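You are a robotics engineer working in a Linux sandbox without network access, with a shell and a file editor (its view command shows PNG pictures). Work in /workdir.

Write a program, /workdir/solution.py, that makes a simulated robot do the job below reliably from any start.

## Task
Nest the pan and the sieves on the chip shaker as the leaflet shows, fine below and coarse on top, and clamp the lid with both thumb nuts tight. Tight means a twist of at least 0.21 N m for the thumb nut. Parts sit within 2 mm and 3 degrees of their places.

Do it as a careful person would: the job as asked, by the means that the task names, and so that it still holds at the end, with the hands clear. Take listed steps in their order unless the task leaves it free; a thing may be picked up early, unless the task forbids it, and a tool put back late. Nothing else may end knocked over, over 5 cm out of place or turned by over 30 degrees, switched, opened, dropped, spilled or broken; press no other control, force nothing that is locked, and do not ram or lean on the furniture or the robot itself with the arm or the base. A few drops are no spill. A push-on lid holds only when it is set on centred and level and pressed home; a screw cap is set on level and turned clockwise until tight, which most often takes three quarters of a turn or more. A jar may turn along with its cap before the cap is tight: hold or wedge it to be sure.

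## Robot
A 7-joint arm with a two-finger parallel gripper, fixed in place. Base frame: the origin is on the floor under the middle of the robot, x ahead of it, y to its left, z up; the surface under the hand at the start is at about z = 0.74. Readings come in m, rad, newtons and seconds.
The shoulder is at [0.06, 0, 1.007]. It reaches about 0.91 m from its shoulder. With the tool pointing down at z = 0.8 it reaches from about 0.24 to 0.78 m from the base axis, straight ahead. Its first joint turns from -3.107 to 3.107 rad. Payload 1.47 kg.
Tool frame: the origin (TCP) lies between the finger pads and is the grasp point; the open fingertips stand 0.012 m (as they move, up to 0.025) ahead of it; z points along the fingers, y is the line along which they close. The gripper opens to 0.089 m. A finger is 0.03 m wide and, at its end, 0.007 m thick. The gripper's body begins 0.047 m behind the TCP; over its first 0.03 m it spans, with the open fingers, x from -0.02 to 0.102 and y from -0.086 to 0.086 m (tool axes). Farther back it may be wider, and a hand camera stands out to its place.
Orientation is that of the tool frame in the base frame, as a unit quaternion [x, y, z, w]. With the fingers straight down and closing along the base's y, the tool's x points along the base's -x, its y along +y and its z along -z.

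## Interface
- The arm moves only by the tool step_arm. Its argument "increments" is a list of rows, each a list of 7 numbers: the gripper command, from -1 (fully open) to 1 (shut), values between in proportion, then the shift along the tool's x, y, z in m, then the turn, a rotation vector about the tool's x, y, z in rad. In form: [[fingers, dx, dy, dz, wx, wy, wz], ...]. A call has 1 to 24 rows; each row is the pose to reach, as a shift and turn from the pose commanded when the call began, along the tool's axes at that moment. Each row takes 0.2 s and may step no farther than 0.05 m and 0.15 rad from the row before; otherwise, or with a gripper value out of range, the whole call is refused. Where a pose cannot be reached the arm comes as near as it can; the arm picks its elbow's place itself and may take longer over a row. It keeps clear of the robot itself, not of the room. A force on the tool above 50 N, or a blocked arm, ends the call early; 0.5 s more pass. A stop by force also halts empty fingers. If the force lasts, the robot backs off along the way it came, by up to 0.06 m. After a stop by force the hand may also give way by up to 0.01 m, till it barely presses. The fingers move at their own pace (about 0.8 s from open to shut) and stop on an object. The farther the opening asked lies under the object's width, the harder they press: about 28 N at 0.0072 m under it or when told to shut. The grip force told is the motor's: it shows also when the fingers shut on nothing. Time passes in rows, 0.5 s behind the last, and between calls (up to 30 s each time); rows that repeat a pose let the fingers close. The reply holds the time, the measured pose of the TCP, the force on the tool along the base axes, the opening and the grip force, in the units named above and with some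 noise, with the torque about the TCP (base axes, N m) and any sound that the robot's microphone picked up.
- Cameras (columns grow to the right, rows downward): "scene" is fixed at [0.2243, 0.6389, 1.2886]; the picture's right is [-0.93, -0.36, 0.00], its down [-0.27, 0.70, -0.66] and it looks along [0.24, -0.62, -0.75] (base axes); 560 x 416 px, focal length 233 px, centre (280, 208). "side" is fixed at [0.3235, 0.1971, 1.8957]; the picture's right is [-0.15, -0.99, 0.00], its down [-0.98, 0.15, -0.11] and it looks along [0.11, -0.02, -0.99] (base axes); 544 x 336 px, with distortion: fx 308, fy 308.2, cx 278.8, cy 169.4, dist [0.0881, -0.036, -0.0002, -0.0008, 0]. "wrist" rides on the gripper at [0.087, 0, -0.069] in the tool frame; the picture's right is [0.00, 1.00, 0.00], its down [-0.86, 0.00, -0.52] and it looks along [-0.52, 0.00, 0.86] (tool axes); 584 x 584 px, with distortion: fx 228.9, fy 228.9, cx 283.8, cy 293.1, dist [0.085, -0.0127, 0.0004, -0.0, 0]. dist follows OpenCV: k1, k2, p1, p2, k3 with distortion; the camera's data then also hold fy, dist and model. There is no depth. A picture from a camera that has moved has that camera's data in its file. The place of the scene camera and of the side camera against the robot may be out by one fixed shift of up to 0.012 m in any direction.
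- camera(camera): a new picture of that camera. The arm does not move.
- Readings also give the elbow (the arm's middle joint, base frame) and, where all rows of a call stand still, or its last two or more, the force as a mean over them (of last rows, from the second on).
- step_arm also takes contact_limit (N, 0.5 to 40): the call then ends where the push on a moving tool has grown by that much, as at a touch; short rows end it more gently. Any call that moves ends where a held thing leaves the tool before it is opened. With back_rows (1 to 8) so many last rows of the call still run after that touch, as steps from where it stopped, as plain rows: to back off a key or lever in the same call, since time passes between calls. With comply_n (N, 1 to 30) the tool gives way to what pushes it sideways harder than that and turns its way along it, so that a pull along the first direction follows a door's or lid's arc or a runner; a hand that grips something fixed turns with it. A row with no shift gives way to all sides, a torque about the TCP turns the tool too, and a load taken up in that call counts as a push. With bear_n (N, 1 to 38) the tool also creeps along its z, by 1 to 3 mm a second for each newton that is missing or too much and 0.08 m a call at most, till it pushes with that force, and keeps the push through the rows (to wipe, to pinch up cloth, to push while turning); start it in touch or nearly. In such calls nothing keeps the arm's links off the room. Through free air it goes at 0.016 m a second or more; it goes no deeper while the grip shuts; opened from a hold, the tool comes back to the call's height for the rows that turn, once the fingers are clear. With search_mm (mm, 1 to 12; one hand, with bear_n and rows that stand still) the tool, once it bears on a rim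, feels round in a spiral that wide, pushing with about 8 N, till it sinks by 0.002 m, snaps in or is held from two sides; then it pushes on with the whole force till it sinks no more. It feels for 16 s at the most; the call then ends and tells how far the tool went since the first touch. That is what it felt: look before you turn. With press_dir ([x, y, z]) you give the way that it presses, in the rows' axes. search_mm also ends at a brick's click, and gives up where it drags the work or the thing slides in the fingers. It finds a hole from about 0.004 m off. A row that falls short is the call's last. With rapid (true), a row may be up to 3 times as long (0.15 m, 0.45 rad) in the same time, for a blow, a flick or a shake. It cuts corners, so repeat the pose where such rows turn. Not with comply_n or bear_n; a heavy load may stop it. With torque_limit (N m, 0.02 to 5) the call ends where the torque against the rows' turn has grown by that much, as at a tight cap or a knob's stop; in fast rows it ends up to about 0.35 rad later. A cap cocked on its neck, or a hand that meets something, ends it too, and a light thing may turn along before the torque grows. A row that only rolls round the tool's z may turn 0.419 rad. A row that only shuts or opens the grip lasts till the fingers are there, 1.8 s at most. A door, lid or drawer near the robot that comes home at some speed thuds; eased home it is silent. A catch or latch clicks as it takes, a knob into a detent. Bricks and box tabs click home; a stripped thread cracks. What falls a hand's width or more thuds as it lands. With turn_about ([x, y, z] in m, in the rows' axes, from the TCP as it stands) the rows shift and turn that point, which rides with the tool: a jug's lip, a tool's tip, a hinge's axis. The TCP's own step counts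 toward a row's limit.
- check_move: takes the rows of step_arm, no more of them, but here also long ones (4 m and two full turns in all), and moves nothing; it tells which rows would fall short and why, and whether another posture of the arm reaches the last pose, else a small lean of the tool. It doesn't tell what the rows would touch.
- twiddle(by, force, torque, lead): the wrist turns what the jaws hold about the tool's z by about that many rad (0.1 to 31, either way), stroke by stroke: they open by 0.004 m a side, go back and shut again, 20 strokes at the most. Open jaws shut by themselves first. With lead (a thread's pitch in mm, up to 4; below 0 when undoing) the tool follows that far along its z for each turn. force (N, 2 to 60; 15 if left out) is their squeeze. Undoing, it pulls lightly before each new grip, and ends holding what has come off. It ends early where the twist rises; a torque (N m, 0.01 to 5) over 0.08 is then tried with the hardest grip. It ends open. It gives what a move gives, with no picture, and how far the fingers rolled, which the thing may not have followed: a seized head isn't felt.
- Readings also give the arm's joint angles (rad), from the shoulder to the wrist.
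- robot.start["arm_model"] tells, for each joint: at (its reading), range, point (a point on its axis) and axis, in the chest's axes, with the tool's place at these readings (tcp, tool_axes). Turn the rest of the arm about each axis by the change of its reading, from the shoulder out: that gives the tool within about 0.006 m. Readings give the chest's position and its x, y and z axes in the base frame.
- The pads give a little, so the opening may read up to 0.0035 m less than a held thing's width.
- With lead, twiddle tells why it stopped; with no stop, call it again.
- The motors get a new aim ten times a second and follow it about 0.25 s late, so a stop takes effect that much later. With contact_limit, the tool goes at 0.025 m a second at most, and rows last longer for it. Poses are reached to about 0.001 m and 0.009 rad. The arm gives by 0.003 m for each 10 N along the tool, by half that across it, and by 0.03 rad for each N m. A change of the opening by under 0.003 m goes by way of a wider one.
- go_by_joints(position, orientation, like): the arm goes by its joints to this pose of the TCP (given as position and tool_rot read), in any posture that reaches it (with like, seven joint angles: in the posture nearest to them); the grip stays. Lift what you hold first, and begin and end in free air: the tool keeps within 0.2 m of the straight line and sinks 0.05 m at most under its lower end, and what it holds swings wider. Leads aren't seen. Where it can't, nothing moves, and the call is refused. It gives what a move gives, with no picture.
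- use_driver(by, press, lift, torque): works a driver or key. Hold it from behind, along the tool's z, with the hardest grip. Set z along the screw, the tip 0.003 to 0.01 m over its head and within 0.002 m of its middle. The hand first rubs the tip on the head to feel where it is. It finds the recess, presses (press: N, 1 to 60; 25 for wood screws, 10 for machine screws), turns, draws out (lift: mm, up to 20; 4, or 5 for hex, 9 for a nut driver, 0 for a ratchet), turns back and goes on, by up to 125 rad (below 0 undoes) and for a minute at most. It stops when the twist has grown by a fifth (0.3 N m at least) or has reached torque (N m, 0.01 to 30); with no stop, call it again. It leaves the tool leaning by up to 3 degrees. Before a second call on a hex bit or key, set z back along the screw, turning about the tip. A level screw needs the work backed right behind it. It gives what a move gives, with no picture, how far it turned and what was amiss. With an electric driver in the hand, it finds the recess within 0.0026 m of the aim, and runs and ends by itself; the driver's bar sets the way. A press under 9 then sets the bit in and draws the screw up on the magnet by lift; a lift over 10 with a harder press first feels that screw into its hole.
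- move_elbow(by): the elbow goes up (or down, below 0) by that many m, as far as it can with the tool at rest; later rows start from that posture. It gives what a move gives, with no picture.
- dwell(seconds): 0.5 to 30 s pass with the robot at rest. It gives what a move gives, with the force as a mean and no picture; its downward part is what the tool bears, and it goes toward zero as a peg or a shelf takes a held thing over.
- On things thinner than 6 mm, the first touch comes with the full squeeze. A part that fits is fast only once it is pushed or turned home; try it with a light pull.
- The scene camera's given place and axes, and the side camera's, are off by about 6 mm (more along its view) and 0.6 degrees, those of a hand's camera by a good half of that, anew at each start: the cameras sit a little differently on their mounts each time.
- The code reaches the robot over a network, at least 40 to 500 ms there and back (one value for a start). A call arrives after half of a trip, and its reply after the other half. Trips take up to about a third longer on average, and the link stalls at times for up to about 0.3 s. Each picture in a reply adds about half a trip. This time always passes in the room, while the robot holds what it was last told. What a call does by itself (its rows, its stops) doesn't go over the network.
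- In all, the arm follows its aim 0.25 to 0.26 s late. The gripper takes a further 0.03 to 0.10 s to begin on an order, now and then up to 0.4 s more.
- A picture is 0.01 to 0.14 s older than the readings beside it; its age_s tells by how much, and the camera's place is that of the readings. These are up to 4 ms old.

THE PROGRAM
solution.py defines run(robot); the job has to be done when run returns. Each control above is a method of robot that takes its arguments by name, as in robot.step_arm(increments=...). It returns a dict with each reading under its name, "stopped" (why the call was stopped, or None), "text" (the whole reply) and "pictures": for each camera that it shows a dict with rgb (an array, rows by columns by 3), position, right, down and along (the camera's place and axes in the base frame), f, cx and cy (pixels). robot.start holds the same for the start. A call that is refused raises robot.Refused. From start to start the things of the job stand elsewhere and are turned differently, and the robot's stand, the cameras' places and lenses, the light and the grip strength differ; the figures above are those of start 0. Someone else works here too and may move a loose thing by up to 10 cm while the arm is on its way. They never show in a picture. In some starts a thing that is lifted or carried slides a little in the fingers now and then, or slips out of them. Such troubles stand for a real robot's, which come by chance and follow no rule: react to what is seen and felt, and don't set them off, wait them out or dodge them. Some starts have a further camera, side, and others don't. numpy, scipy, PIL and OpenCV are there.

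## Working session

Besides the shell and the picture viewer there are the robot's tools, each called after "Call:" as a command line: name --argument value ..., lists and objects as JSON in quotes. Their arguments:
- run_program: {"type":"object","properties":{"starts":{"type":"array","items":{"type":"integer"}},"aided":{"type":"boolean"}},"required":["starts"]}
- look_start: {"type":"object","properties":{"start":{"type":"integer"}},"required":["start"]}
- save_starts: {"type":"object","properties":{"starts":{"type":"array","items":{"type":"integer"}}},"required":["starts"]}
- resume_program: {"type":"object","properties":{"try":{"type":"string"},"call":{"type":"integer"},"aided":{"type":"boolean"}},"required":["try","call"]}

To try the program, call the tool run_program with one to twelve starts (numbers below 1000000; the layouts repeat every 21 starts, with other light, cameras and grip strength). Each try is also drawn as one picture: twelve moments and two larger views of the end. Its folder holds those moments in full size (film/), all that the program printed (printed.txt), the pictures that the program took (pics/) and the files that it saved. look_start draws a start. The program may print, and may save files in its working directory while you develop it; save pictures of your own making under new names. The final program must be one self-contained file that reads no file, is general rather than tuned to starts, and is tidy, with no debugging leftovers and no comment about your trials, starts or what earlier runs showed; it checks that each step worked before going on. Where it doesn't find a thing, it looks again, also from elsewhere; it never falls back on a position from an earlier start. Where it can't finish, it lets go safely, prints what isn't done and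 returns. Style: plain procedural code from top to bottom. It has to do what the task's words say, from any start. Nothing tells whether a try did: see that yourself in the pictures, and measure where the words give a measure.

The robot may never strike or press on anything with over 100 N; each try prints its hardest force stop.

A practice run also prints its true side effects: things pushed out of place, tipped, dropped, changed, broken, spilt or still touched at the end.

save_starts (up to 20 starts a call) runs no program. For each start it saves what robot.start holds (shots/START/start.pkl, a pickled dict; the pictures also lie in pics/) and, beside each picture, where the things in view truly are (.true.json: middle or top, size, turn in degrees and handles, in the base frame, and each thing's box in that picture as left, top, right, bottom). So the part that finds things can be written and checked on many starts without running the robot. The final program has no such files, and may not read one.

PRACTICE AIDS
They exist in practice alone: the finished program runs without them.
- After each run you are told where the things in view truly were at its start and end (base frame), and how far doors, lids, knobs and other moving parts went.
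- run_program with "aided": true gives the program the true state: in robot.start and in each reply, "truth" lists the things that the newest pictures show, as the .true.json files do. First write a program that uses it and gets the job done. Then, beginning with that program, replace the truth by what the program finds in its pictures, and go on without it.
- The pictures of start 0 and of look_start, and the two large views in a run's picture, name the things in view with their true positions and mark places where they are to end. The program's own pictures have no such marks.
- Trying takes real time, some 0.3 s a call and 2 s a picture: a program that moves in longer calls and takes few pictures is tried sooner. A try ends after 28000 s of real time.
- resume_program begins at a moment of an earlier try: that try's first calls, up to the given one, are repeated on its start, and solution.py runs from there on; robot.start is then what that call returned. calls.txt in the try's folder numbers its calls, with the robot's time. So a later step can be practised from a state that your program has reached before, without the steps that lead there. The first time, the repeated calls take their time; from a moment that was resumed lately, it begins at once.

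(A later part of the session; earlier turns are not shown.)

```bash
cd /workdir; ls; cat build.sh; wc -l src/* dev/*; cat src/p1_base.py
```

```text
__pycache__
build.sh
dev
pics
runs
shots
solution.py
src
start0
t1.py
t10.py
t11.py
t12.py
t13.py
t14.py
t2.py
t3.py
t4.py
t5.py
t6.py
t7.py
t8.py
t9.py
#!/bin/bash
cd /workdir
cat src/p*.py > solution.py
if [ "$1" != final ]; then echo -e "\n\n_best_fit_plain = best_fit" >> solution.py; cat dev/debug.py >> solution.py; [ -n "$2" ] && cat "$2" >> solution.py; fi
python3 -m py_compile solution.py && echo built
  187 src/p1_base.py
  252 src/p2_vision.py
  218 src/p3_plan.py
  366 src/p4_act.py
   77 src/p5_setup.py
   80 dev/debug.py
   23 dev/ex1.py
   32 dev/ex2.py
   31 dev/ex3.py
   29 dev/ex4.py
   11 dev/ex5.py
   24 dev/ex6.py
   96 dev/lib.py
   51 dev/util.py
  128 dev/vis0.py
 1605 total
"""Nest the pan and the sieves on the chip shaker, put the lid on and tighten both thumb nuts.

Lengths are in m, angles in rad. A pose is a 4 x 4 matrix in the base frame; the frame of a
thing has its origin in the middle of its underside and z along its axis.
"""
import itertools
import re
from types import SimpleNamespace

import cv2
import numpy as np
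from scipy.spatial.transform import Rotation

# The parts, bottom to top, and their dimensions.
BOWLS = ('pan', 'fine sieve', 'medium sieve', 'coarse sieve')
PARTS = (*BOWLS, 'lid', 'nut', 'nut')
BOWL_R, BOWL_WALL, BOWL_H, SKIRT = 0.051, 0.003, 0.042, 0.008
BASE_L, BASE_W, BASE_H = 0.100, 0.070, 0.046
RING_IN, RING_OUT, RING_H = 0.048, 0.054, 0.054
ROD_X, ROD_R, ROD_H = 0.072, 0.0037, 0.207
LID_R, LID_H, BAR_L, BAR_W, BAR_H, HOLE_R = 0.053, 0.003, 0.088, 0.014, 0.006, 0.0053
KNOB_R, KNOB_H = 0.012, 0.030
NUT_R, NUT_H, NUT_HOLE, LEAD_IN, PITCH = 0.015, 0.016, 0.0044, 0.004, 0.00125
STACK_H = BASE_H + 4 * (BOWL_H - SKIRT) + SKIRT
TABLE_Z = 0.74

FULL_GAP = 0.089
X, Y, Z = np.eye(3)

S = SimpleNamespace()


class Failed(Exception):
    """A step cannot be finished."""


class Lost(Exception):
    """The part is not, or no longer, in the fingers."""


# ---------------------------------------------------------------- geometry

def frame(position=(0, 0, 0), axes=np.eye(3)):
    pose = np.eye(4)
    pose[:3, :3], pose[:3, 3] = axes, position
    return pose


def turn(rotvec):
    return frame(axes=cv2.Rodrigues(np.asarray(rotvec, float))[0])


def upright(position, yaw=0.0):
    return frame(position) @ turn(yaw * Z)


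def raised(pose, height):
    return frame(height * Z) @ pose


def inverse(pose):
    return frame(-pose[:3, 3] @ pose[:3, :3], pose[:3, :3].T)


def place(pose, points):
    return points @ np.swapaxes(pose[..., :3, :3], -1, -2) + pose[..., None, :3, 3]


def rotvec_of(pose):
    return Rotation.from_matrix(pose[..., :3, :3]).as_rotvec()


def yaw_of(pose):
    return np.arctan2(pose[1, 0] - pose[0, 1], pose[0, 0] + pose[1, 1])


def tilt_of(pose):
    return np.arccos(min(abs(pose[2, 2]), 1.0))


def apart(a, b):
    """Horizontal distance between two poses."""
    return np.linalg.norm(a[:2, 3] - b[:2, 3])


def wrap(angle, period=2 * np.pi):
    return (angle + period / 2) % period - period / 2


def nudged(pose, by):
    """The pose shifted by by[:3] and turned by by[3:], both in its own axes."""
    return pose @ frame(by[:3]) @ turn(by[3:])


def tip_reach(gap):
    """How far the fingertips stand ahead of the TCP."""
    return 0.025 - 0.013 * (max(gap, 0) / FULL_GAP) ** 1.7


def hand_boxes(gap):
    """The hand as boxes (low corner, high corner) in the tool frame; fingers come first."""
    half, tip = gap / 2, tip_reach(gap)
    boxes = []
    for width, inner, outer, back, front in ((0.016, half, half + 0.008, 0.024, 0.0),
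                                             (0.016, half, half + 0.020, 0.062, 0.018),
                                             (0.020, half / 2, half + 0.044, 0.100, 0.055)):
        boxes.append([(-width, inner, tip - back), (width, outer, tip - front)])
        boxes.append([(-width, -outer, tip - back), (width, -inner, tip - front)])
    boxes += [[(-0.027, -0.055, -0.090), (0.027, 0.055, -0.047)],
              [(-0.058, -0.055, -0.290), (0.040, 0.055, -0.085)],
              [(0.030, -0.008, -0.135), (0.085, 0.008, -0.075)],
              [(0.068, -0.014, -0.095), (0.104, 0.014, -0.055)]]
    return np.array(boxes)


def corners(box):
    return np.array(list(itertools.product(*box.T)))


# ---------------------------------------------------------------- the things' edges

def circle(radius, z, count, x=0.0):
    """Edges are arrays of rows: a point, then the edge's direction there."""
    angle = (np.arange(count) + 0.5) * 2 * np.pi / count
    cos, sin, zero = np.cos(angle), np.sin(angle), np.zeros(count)
    return np.column_stack([x + radius * cos, radius * sin, zero + z, -sin, cos, zero])


def line(start, end, count):
    start, span = np.asarray(start, float), np.subtract(end, start)
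    points = start + span * ((np.arange(count) + 0.5) / count)[:, None]
    return np.hstack([points, np.tile(span / np.linalg.norm(span), (count, 1))])


def polygon(vertices, spacing):
    ends = zip(vertices, np.roll(vertices, -1, axis=0))
    return np.vstack([line(a, b, max(2, int(np.linalg.norm(b - a) / spacing))) for a, b in ends])


def rectangle(x, y, z, spacing):
    return polygon(np.array([(x, -y, z), (x, y, z), (-x, y, z), (-x, -y, z)]), spacing)


def facing(edges, eye):
    """The part of an anticlockwise level outline whose wall is seen from the eye."""
    sight = eye - edges[:, :3]
    outward = np.cross(edges[:, 3:], Z)
    return edges[(sight * outward).sum(1) > 0.1 * np.linalg.norm(sight, axis=1)]


def flanks(radius, low, high, count, eye, x=0.0):
    """The two outline edges of an upright cylinder."""
    across = np.cross(eye - x * X, Z)
    across *= radius / (np.linalg.norm(across) + 1e-9)
    feet = (x * X + across, x * X - across)
    return np.vstack([line(foot + low * Z, foot + high * Z, count) for foot in feet])


def unhidden(edges, eye, radius, low, high):
    """The edges that are not behind an upright cylinder on the axis."""
    points = edges[:, :3]
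    seen = np.ones(len(points), bool)
    for z in np.linspace(low, high, 12):
        share = (z - points[:, 2]) / (eye[2] - points[:, 2])
        crossing = points[:, :2] + share[:, None] * (eye[:2] - points[:, :2])
        seen &= (share < 0) | (np.linalg.norm(crossing, axis=1) > radius)
    return edges[seen]


def outline(kind, eye):
    """The edges of a thing that show from the eye, all in the thing's own frame."""
    if kind in BOWLS:
        return np.vstack([circle(BOWL_R, BOWL_H, 72), circle(BOWL_R - BOWL_WALL, BOWL_H, 72),
                          facing(circle(BOWL_R, SKIRT, 48), eye)])
    if kind == 'nut':
        top, bottom = (polygon(circle(NUT_R, z, 12)[:, :3], 0.002) for z in (NUT_H, 0))
        return np.vstack([top, facing(bottom, eye), circle(NUT_HOLE, NUT_H, 16)])
    if kind == 'lid':
        disc = circle(LID_R, LID_H, 60)
        flat = np.vstack([disc[np.abs(disc[:, 1]) > BAR_W + 0.003], rectangle(BAR_L, BAR_W, BAR_H, 0.006),
                          circle(HOLE_R, BAR_H, 16, ROD_X), circle(HOLE_R, BAR_H, 16, -ROD_X)])
        return np.vstack([unhidden(flat, eye, KNOB_R + 0.001, BAR_H, KNOB_H), circle(KNOB_R, KNOB_H - 0.001, 16),
                          flanks(KNOB_R, BAR_H, KNOB_H - 0.002, 4, eye)])
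    edges = [rectangle(BASE_L, BASE_W, BASE_H, 0.012), circle(RING_IN, RING_H, 60), circle(RING_OUT, RING_H, 60)]
    for x in (ROD_X, -ROD_X):
        edges += [flanks(ROD_R, RING_H, ROD_H - 0.003, 20, eye, x), circle(ROD_R, ROD_H, 8, x)]
    return unhidden(np.vstack(edges), eye, BOWL_R + 0.001, RING_H + 0.001, S.stack) if S.stack else np.vstack(edges)
```

```bash
cd /workdir; cat src/p2_vision.py
```

```text
# ---------------------------------------------------------------- pictures

def camera_axes(picture):
    return Rotation.from_matrix(np.column_stack([picture['right'], picture['down'], picture['along']])).as_matrix()


def make_view(picture, reading):
    """A wrist picture with the hand's pose, its edge strengths and where the hand hides the room."""
    rgb = picture['rgb'].astype(np.float32)
    view = SimpleNamespace(
        hand=frame(reading['position'], camera_axes(picture) @ S.told_axes.T),
        focal=np.array([picture['f'], picture.get('fy', picture['f'])]),
        centre=np.array([picture['cx'], picture['cy']]) - 0.5,
        dist=np.array(picture.get('dist', np.zeros(5))),
        colour=cv2.GaussianBlur(rgb, (0, 0), 1.0) + 4,
        image=cv2.GaussianBlur(16 * np.sqrt(rgb + 4), (0, 0), 0.6))
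    dx, dy = (cv2.Sobel(view.image, -1, *order) / 8 for order in ((1, 0), (0, 1)))
    view.slopes = np.dstack([(dx * dx - dy * dy).sum(2), (2 * dx * dy).sum(2)])
    view.open = np.zeros(rgb.shape[:2], np.uint8)
    view.open[4:-4, 4:-4] = 1
    for box in hand_boxes(reading['finger_gap'])[:7]:
        pixels = project(view, place(view.hand, corners(box)))
        cv2.fillConvexPoly(view.open, cv2.convexHull(pixels.round().astype(np.int32)), 0)
    view.open[int(project(view, place(view.hand, np.array([[0.027, 0, -0.047]])))[0, 1]):] = 0
    return view


def project(view, points):
    camera = view.hand @ S.mount
    local = (points - camera[:3, 3]) @ camera[:3, :3]
    x, y = (np.clip(local[..., i] / np.maximum(local[..., 2], 1e-3), -2, 2) for i in (0, 1))
    k1, k2, p1, p2, k3 = view.dist
    r2 = x * x + y * y
    scale = 1 + r2 * (k1 + r2 * (k2 + r2 * k3))
    return view.centre + view.focal * np.stack([x * scale + 2 * p1 * x * y + p2 * (r2 + 2 * x * x),
                                                y * scale + 2 * p2 * x * y + p1 * (r2 + 2 * y * y)], -1)


def sample(image, pixels, method=cv2.INTER_LINEAR):
    pixels = np.atleast_3d(pixels if pixels.ndim > 2 else pixels[None]).astype(np.float32)
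    return cv2.remap(image, pixels[..., 0], pixels[..., 1], method)


def edges_in(view, kind, pose):
    return outline(kind, (inverse(pose) @ view.hand @ S.mount)[:3, 3])


def trace(view, edges, poses):
    """Pixels, normals in the picture and visibility of a thing's edges at one or many poses."""
    pixels = project(view, place(poses, edges[:, :3]))
    along = project(view, place(poses, edges[:, :3] + 1e-4 * edges[:, 3:])) - pixels
    normals = along[..., ::-1] * (1, -1) / (np.linalg.norm(along, axis=-1, keepdims=True) + 1e-12)
    return pixels, normals, sample(view.open, pixels, cv2.INTER_NEAREST).reshape(pixels.shape[:-1]) > 0


def evidence(views, kind, poses, blur=0.0):
    """For each pose, from 0 to 1: how much of the thing's outline the pictures show there."""
    total, count = 0, 0
    for view in views:
        edges = edges_in(view, kind, poses[len(poses) // 2])
        slopes = cv2.GaussianBlur(view.slopes, (0, 0), blur) if blur else view.slopes
        pixels, normals, seen = trace(view, edges[::2] if blur else edges, poses)
        slope, (nx, ny) = sample(slopes, pixels), np.moveaxis(normals, -1, 0)
        strength = np.sqrt(np.maximum(slope[..., 0] * (nx * nx - ny * ny) + slope[..., 1] * 2 * nx * ny, 0))
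        total = total + (seen * strength / (strength + 6)).sum(1)
        count = count + seen.sum(1)
    return total / np.maximum(count, 0.4 * seen.shape[1])


def match_edges(view, kind, pose, reach):
    """The picture's edges within reach pixels of the outline: model points, pixels, normals."""
    edges = edges_in(view, kind, pose)
    pixels, normals, seen = trace(view, edges, pose)
    steps = np.arange(-reach - 1, reach + 1.01, 0.25)
    across = pixels[:, None] + steps[:, None] * normals[:, None]
    sideways = normals[:, None, ::-1] * (1, -1)
    profile = sum(sample(view.image, across + k * sideways, cv2.INTER_CUBIC) for k in (-1, 0, 1)) / 3
    slope = np.linalg.norm(profile[:, 4:] - profile[:, :-4], axis=2)
    before, middle, after, steps = slope[:, :-2], slope[:, 1:-1], slope[:, 2:], steps[3:-3]
    merit = (middle > before) * (middle >= after) * np.sqrt(middle) * np.exp(-0.5 * (steps / (0.6 * reach)) ** 2)
    best = np.arange(len(edges)), merit.argmax(1)
    bend = np.minimum(before[best] - 2 * middle[best] + after[best], -1e-6)
    offset = steps[best[1]] + 0.125 * (before[best] - after[best]) / bend
    good = seen & (merit[best] > 0) & (middle[best] > 3)
    return edges[good, :3], (pixels + offset[:, None] * normals)[good], normals[good]


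def linearise(view, pose, matches):
    """Misfit of the matches in pixels, and its rates for a nudge of the thing and of the camera."""
    points, pixels, normals = matches
    world, camera = place(pose, points), view.hand @ S.mount
    here = project(view, world)
    pull = np.column_stack([((project(view, world + 1e-5 * axis) - here) * normals).sum(1) for axis in (X, Y, Z)]) / 1e-5
    on_thing, on_camera = pull @ pose[:3, :3], -pull @ camera[:3, :3]
    return (((here - pixels) * normals).sum(1), np.hstack([on_thing, np.cross(points, on_thing)]),
            np.hstack([on_camera, np.cross(place(inverse(camera), world), on_camera)]))


def solve(misfit, rates, slack, scale):
    """The change that best removes the misfit, with little heed to outliers; slack is its likely size."""
    rates, change = rates * slack, np.zeros(len(slack))
    for width in scale * np.geomspace(6, 1, 10):
        weighted = rates.T / (1 + ((misfit + rates @ change) / width) ** 2)
        change = -np.linalg.solve(weighted @ rates + 0.1 * np.eye(len(slack)), weighted @ misfit)
    return change * slack


# How freely a fit may shift and turn a thing along its own axes.
LEVEL = np.array([0.005, 0.005, 0, 0, 0, 0.1])
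UPRIGHT = np.array([0.005, 0.005, 0.005, 0, 0, 0.1])
FREE = np.array([0.005, 0.005, 0.005, 0.1, 0.1, 0.1])


def refine(views, kind, pose, slack=LEVEL, reaches=(3, 2, 1.5, 1.5)):
    """Fit the pose to the edges, to a fraction of a pixel."""
    for reach in reaches:
        misfits, rates, _ = zip(*(linearise(view, pose, match_edges(view, kind, pose, reach)) for view in views))
        pose = nudged(pose, solve(np.concatenate(misfits), np.vstack(rates), slack, reach / 5))
    return pose


def best_fit(views, kind, guesses, slack=LEVEL, tries=5):
    """Refine the most likely of the guessed poses; gives the best pose and its evidence."""
    rough = np.concatenate([evidence(views, kind, guesses[i:i + 2000], 1.2) for i in range(0, len(guesses), 2000)])
    fits = np.array([refine(views, kind, guesses[i], slack) for i in np.argsort(-rough)[:tries]])
    scores = [evidence(views, kind, fit[None])[0] for fit in fits]
    return fits[np.argmax(scores)], max(scores)


def spread(pose, *ranges):
    """The pose nudged by all combinations of the values given for x, y, z and the three turns."""
    changes = np.array(list(itertools.product(*ranges)), float)
    poses = np.tile(np.eye(4), (len(changes), 1, 1))
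    poses[:, :3, :3], poses[:, :3, 3] = Rotation.from_rotvec(changes[:, 3:]).as_matrix(), changes[:, :3]
    return pose @ poses


def span(reach, step):
    return np.arange(-round(reach / step), round(reach / step) + 1) * step


# ---------------------------------------------------------------- finding things

def coloured(view, kind):
    """Where the picture has the colour of this kind of thing (of the knob, for the lid)."""
    r, g, b = np.moveaxis(view.colour / S.white, -1, 0)
    if kind == 'fine sieve':
        mask = (g > 1.25 * r) & (g > 1.2 * b)
    elif kind == 'medium sieve':
        mask = (b > 1.5 * r) & (b > 1.2 * g)
    elif kind == 'coarse sieve':
        mask = (r > 1.7 * g) & (g < 1.3 * b)
    elif kind == 'nut':
        mask = (g > 1.6 * b) & (r > 0.95 * g) & (r > 0.25)
    elif kind == 'shaker':
        mask = (g > 1.04 * r) & (g < 1.4 * r) & (np.abs(b / g - 1) < 0.12) & (g > 0.2)
    else:
        mask = (np.maximum(r, b) < 0.5) & (np.abs(r / g - 1.05) < 0.25) & (np.abs(b / g - 1) < 0.25)
    return (mask & (view.open > 0)).astype(np.float32)


def blob_size(kind):
    """Height and radius of the coloured blob that gives a thing away."""
    return {'nut': (0.010, 0.014), 'lid': (0.020, 0.011), 'shaker': (BASE_H, 0.075)}.get(kind, (0.030, 0.052))


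def blobs(views, kind, count):
    """Places on the table where the pictures show a blob of the thing's colour and size."""
    height, radius = blob_size(kind)
    cell = 0.004
    xs, ys = np.meshgrid(span(1.0, cell) + S.shoulder[0], span(1.0, cell) + S.shoulder[1])
    grid = np.dstack([xs, ys, np.full_like(xs, S.table + height)])
    colour, cover = 0, 0
    for view in views:
        pixels = project(view, grid)
        camera = (view.hand @ S.mount)[:3, 3]
        weight = sample(view.open, pixels, cv2.INTER_NEAREST) / np.linalg.norm(grid - camera, axis=2) ** 4
        colour, cover = colour + weight * sample(coloured(view, kind), pixels), cover + weight
    share = (colour / np.maximum(cover, 3.0)).astype(np.float32)
    inner, outer = (cv2.GaussianBlur(share, (0, 0), k * radius / cell) for k in (0.6, 1.5))
    response = inner - outer
    peaks = (response == cv2.dilate(response, np.ones((7, 7)))) & (response > 0.08)
    peaks &= np.linalg.norm(grid[..., :2] - S.shoulder[:2], axis=2) > 0.15
    return grid[peaks][np.argsort(-response[peaks])[:count]] - height * Z


def showing(views, kind, pose):
    """The views that have most of the thing in them, nearest first."""
    views = [v for v in views if trace(v, edges_in(v, kind, pose), pose)[2].mean() > 0.55]
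    return sorted(views, key=lambda v: np.linalg.norm((v.hand @ S.mount - pose)[:3, 3]))


def fit_near(views, kind, pose, reach, yaws=(0,)):
    """The best pose on the table within reach of this one, and its evidence."""
    offsets = span(reach, 0.002 if kind == 'nut' else 0.003)
    return best_fit(views, kind, spread(pose, offsets, offsets, [0], [0], [0], yaws))


def colour_share(view, kind, pose):
    """How much of the thing's body has the right colour in the picture."""
    radius, height = {'nut': (0.010, NUT_H), 'lid': (0.006, KNOB_H), 'shaker': (0.064, BASE_H)}.get(
        kind, (BOWL_R - 0.002, BOWL_H - 0.002))
    pixels = project(view, place(pose, circle(radius, height, 36)[:, :3]))
    return sample(coloured(view, kind), pixels).sum() / max(sample(view.open, pixels).sum(), 12)


SEEN = 0.5


def find(views, kind):
    """The poses of the things of a kind that stand on the table in these views, surest first."""
    reach, yaws = {'nut': (0.008, [0]), 'lid': (0.009, span(np.pi / 2, 0.06)),
                   'shaker': (0.021, span(np.pi / 2, 0.05))}.get(kind, (0.039, [0]))
    found = []
    for spot in blobs(views, kind, 2 if kind == 'shaker' else 8):
        for view in showing(views, kind, upright(spot))[:2]:
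            pose, score = fit_near([view], kind, upright(spot), reach, yaws)
            if score > SEEN and colour_share(view, kind, pose) > 0.5:
                found.append((score, pose))
                break
    poses = []
    for score, pose in sorted(found, key=lambda item: -item[0]):
        if all(apart(pose, other) > 0.025 for _, other in poses):
            poses.append((score, pose))
    return poses


def calibrate(views, things):
    """Fit the camera's mount, the table's height and the things' poses to all views together."""
    poses = [pose for _, pose in things]
    slack = np.concatenate([[0.005] * 6, [TABLE_SLACK], np.tile([0.005, 0.005, 0.1], len(poses))])
    for first in (True, False, False, False):
        misfits, rates = [], []
        for index, ((kind, _), pose) in enumerate(zip(things, poses)):
            for view in showing(views, kind, pose):
                local, score = fit_near([view], kind, pose, 0.012) if first else (pose, 1)
                if score > SEEN:
                    misfit, by_thing, by_camera = linearise(view, pose, match_edges(view, kind, local, 1.5))
                    rows = np.zeros((len(misfit), len(slack)))
                    rows[:, :6], rows[:, 6] = by_camera, by_thing[:, 2]
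                    rows[:, 7 + 3 * index:10 + 3 * index] = by_thing[:, [0, 1, 5]]
                    misfits.append(misfit)
                    rates.append(rows)
        change = solve(np.concatenate(misfits), np.vstack(rates), slack, 1.0 if first else 0.3)
        S.mount, S.table = nudged(S.mount, change[:6]), S.table + change[6]
        poses = [nudged(pose, (x, y, change[6], 0, 0, yaw)) for pose, (x, y, yaw) in zip(poses, change[7:].reshape(-1, 3))]
    return poses


TABLE_SLACK = 0.005
```

```bash
cd /workdir; cat src/p3_plan.py
```

```text
# ---------------------------------------------------------------- the arm's reach and room

DOWN = frame(axes=np.diag([1.0, -1.0, -1.0]))
CARRY = 0.29
NUT_LEANS = (0, 0.1, 0.2, 0.3, 0.4, 0.5, 0.6)


def arm(joints):
    """For rows of joint angles: the tool's poses, the joints' centres and their axes."""
    moved = np.tile(np.eye(4), (len(joints), 1, 1))
    centres, axes = [], []
    for point, axis, angle in zip(S.points, S.axes, (joints - S.at).T):
        centres.append(place(moved, point[None])[:, 0])
        axes.append(moved[:, :3, :3] @ axis)
        step = np.tile(np.eye(4), (len(joints), 1, 1))
        step[:, :3, :3] = Rotation.from_rotvec(angle[:, None] * axis).as_matrix()
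        step[:, :3, 3] = point - step[:, :3, :3] @ point
        moved = moved @ step
    return moved @ S.tool_at, np.stack(centres, 1), np.stack(axes, 1)


def bearing(pose):
    return np.arctan2(pose[..., 1, 3] - S.shoulder[1], pose[..., 0, 3] - S.shoulder[0])


def postures(poses):
    """Joint angles with the elbow straight up for each pose, and the reach to spare (below 0: out of reach)."""
    joints = np.tile([0, 0.4, 0, 1.5, 0, 1.2, 0], (len(poses), 1))
    joints[:, 0] = bearing(poses)
    joints[:, 6] = wrap(joints[:, 0] - np.arctan2(poses[:, 1, 0] + poses[:, 0, 1], poses[:, 0, 0] - poses[:, 1, 1]))
    used = [0, 1, 3, 4, 5, 6]
    for _ in range(25):
        tools, centres, axes = arm(joints)
        twist = Rotation.from_matrix(poses[:, :3, :3] @ tools[:, :3, :3].swapaxes(1, 2)).as_rotvec()
        error = np.hstack([poses[:, :3, 3] - tools[:, :3, 3], 0.3 * twist])
        rates = np.concatenate([np.cross(axes, tools[:, None, :3, 3] - centres), 0.3 * axes], 2)[:, used]
        step = np.linalg.solve(rates @ rates.swapaxes(1, 2) + 2e-4 * np.eye(6), rates @ error[..., None])[..., 0]
        joints[:, used] += np.clip(step, -0.25, 0.25)
        joints[:, 3] = np.maximum(joints[:, 3], 0.1)
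    inside = ((joints > S.limits[:, 0] + 0.1) & (joints < S.limits[:, 1] - 0.1)).all(1) & (np.abs(joints[:, 6]) < 2.6)
    spare = S.arm_length - 0.010 - np.linalg.norm(centres[:, 5] - S.shoulder, axis=1)
    return joints, np.where(inside & (np.linalg.norm(error, axis=1) < 0.001), spare, -1)


def obstacles(without=None, stack=True):
    """Points on the shaker and on the loose parts; the part at the pose 'without' is left out."""
    fixed = [rectangle(BASE_L, BASE_W, BASE_H, 0.008)]
    fixed += [circle(ROD_R, z, 4, x) for x in (ROD_X, -ROD_X) for z in np.linspace(BASE_H, ROD_H, 20)]
    if stack:
        fixed += [circle(RING_OUT, z, 36) for z in np.arange(max(S.stack, RING_H), BASE_H, -0.015)]
    if S.lid_on:
        fixed += [circle(radius, STACK_H + KNOB_H, 12, x) for radius, x in ((KNOB_R, 0), (NUT_R, ROD_X), (NUT_R, -ROD_X))
                  if stack or x == 0]
    cloud = [place(S.shaker, np.vstack(fixed)[:, :3])]
    for kind, pose in S.loose:
        if without is None or apart(pose, without) > 0.012:
            cloud.append(place(pose, outline(kind, Z)[::2, :3]))
    return np.vstack(cloud)


def room(joints, gap, cloud, load=None):
    """The least distance from the hand, its load and the arm to the cloud and the table, over rows of joints."""
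    tools, centres, axes = arm(joints)
    boxes = hand_boxes(gap)
    if load is not None:
        boxes = np.concatenate([boxes, load[None]])
    local = ((cloud - tools[:, None, :3, 3]) @ tools[:, :3, :3])[:, :, None]
    least = np.linalg.norm(np.maximum(np.maximum(boxes[:, 0] - local, local - boxes[:, 1]), 0), axis=3).min()
    least = min(least, place(tools, np.vstack([corners(box) for box in boxes[2:]]))[..., 2].min() - S.table)
    shoulder, elbow, wrist = centres[:, 1], centres[:, 3], centres[:, 5]
    fork = wrist - 0.055 * axes[:, 5]
    for start, end, radius in ((shoulder, elbow, 0.06), (elbow, wrist, 0.048), (fork, fork - 0.12 * axes[:, 4], 0.045)):
        offset, link = cloud - start[:, None], (end - start)[:, None]
        share = np.clip((offset * link).sum(2) / (link * link).sum(2), 0, 1)
        least = min(least, np.linalg.norm(offset - share[..., None] * link, axis=2).min() - radius)
    return least


def leaned(pose, height, lean):
    """The pose at this height over the table, with the fingers swung away from the robot by lean."""
    angle = bearing(pose)
    axes = turn(lean * np.array([np.sin(angle), -np.cos(angle), 0]))[:3, :3] @ pose[:3, :3]
    return frame((pose[0, 3], pose[1, 3], S.table + height), axes)


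def approach(finals, costs, gaps, rise, cloud):
    """The best way down to one of the final tool poses: from carrying height by way of a pose just above it."""
    leans = (0, 0.08, 0.16, 0.24, 0.32, 0.4)
    poses = np.array([[final, raised(final, rise)] + [leaned(final, CARRY, lean) for lean in leans] for final in finals])
    joints, spare = postures(poses.reshape(-1, 4, 4))
    joints, spare = joints.reshape(len(finals), -1, 7), spare.reshape(len(finals), -1)
    least = spare[:, :2].min(1)
    costs = costs + 0.05 * joints[:, 0, 6] ** 2 + 20 * np.maximum(0.015 - least, 0)
    best = None
    for i in np.argsort(costs):
        if best and costs[i] > best.cost:
            break
        if least[i] < 0 or spare[i, 2:].max() < 0:
            continue
        top = 2 + np.argmax(spare[i, 2:] >= 0)
        path = np.vstack([np.linspace(joints[i, 0], joints[i, 1], 3), np.linspace(joints[i, 1], joints[i, top], 8)[1:]])
        clear = room(path, gaps[i], cloud)
        cost = costs[i] + 100 * max(0.015 - clear, 0)
        if clear > 0.003 and (not best or cost < best.cost):
            best = SimpleNamespace(final=poses[i, 0], hover=poses[i, top], gap=gaps[i], cost=cost, clear=clear, index=i)
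    return best


# ---------------------------------------------------------------- grips

def rim_grip(side):
    """The tool's pose in a bowl's frame, pinching its wall."""
    return frame((0, side * (BOWL_R - BOWL_WALL / 2), BOWL_H + 0.002)) @ DOWN


def knob_grip(floor, lean):
    """The tool's pose around an upright knob or nut, the pads' lower corner just above floor."""
    tip = (0.02 * lean + 0.015 * (np.cos(lean) - 1), 0, floor + 0.015 * np.sin(lean))
    return frame(tip) @ DOWN @ turn(lean * Y) @ frame(-tip_reach(0.028) * Z)


def nut_grip(lean):
    return knob_grip(0.0035, lean)


def grips(kind, goal):
    """The ways to hold a part, best first: cost and the tool's pose in the part's frame."""
    if kind in BOWLS:
        return [(0, rim_grip(side)) for side in (1, -1)]
    if kind == 'nut':
        least = tilt_of(turning_grip(goal)[0]) - 0.01
        return [(4 * lean, nut_grip(lean)) for lean in NUT_LEANS if lean > least]
    return sorted(((4 * lean + np.cos(yaw) ** 2, turn(yaw * Z) @ knob_grip(0.011, lean))
                   for lean in (0, 0.1, 0.2, 0.3, 0.4) for yaw in np.arange(12) * np.pi / 12), key=lambda grip: grip[0])


def alike(kind, pose):
    """The poses in which the part stands just the same."""
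    count = 2 if kind == 'lid' else 24
    return [pose @ turn(2 * np.pi * k / count * Z) for k in range(count)]


def open_gap(kind):
    return 0.03 if kind in BOWLS else 0.048


def way_to_take(kind, pose, grip):
    """A far bowl is pinched with the hand leaning in over it; it then swings into line with the pads."""
    leans = (0, 0.1, 0.2, 0.3, 0.4, 0.5, 0.6, 0.7) if kind in BOWLS else (0,)
    options = [(same @ grip @ turn(-np.sign(grip[1, 3]) * lean * X), 3 * lean, open_gap(kind) + 0.04 * lean)
               for lean in leans for same in alike(kind, pose)]
    finals, costs, gaps = map(np.array, zip(*options))
    return approach(finals, costs, gaps, 0.055, obstacles(pose, stack=apart(pose, S.shaker) > 0.09))


def way_to_put(kind, goal, grip):
    finals = np.array([same @ grip for same in alike(kind, goal)])
    gaps = np.full(len(finals), open_gap(kind))
    return approach(finals, np.zeros(len(finals)), gaps, 0.03, obstacles(stack=apart(goal, S.shaker) > 0.09))


def choose_grip(kind, pose, goal):
    """The way to take the part, with a grip that also lets it be put at its goal."""
    best = None
    for cost, grip in grips(kind, goal):
        if best and cost > best.cost - 0.2:
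            break
        put = way_to_put(kind, goal, grip)
        take = put and way_to_take(kind, pose, grip)
        if take and (not best or cost + put.cost + take.cost < best.cost):
            best = take
            best.cost, best.grip = cost + put.cost + take.cost, grip
    if not best:
        raise Failed(f'the {kind} cannot be reached with a grip that is clear of the other things')
    return best


def turning_range(nut, grip):
    """The widest range of yaws, highest first, in which the hand can turn the nut with this grip."""
    yaws = bearing(nut) + span(1.9, 0.1) - yaw_of(grip @ DOWN)
    cloud = obstacles(stack=False)
    joints, spare = postures(np.array([upright(nut[:3, 3], yaw) @ grip for yaw in yaws]))
    good = [more > 0.004 and room(row[None], open_gap('nut'), cloud) > 0.004 for row, more in zip(joints, spare)]
    runs = [list(run) for ok, run in itertools.groupby(range(len(yaws)), key=good.__getitem__) if ok]
    run = max(runs, key=len, default=[0])
    return yaws[run[-1]], yaws[run[0]]


def turning_grip(nut):
    """The most upright grip that leaves room for good strokes, and its range of yaws."""
    for lean in NUT_LEANS:
        high, low = turning_range(nut, nut_grip(lean))
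        if high - low > 1.65:
            return nut_grip(lean), high, low
    raise Failed('the hand cannot turn the nut where it is')


def goal_of(step):
    """Where the part of this step belongs; a nut's goal is where it starts on its rod."""
    if step < 4:
        return raised(S.shaker, BASE_H + step * (BOWL_H - SKIRT))
    if step == 4:
        return raised(S.shaker, STACK_H)
    return S.shaker @ frame((ROD_X if step == 5 else -ROD_X, 0, ROD_H - LEAD_IN))


def free_spot(part):
    """A clear place within easy reach, among the places where the parts stood and so on the table."""
    cloud = obstacles(part)[:, :2]
    spots = np.array([a + share * (b - a) for a, b in itertools.combinations(S.on_table, 2)
                      for share in np.linspace(0, 1, 13)])
    clear = np.linalg.norm(spots[:, None] - cloud, axis=2).min(1)
    out = np.linalg.norm(spots - S.shoulder[:2], axis=1)
    from_shaker = np.linalg.norm(spots - S.shaker[:2, 3], axis=1)
    merit = np.minimum(clear, 0.12) - np.maximum(np.abs(out - 0.48) - 0.1, 0) - np.maximum(0.22 - from_shaker, 0)
    return upright((*spots[np.argmax(merit)], S.table))
```

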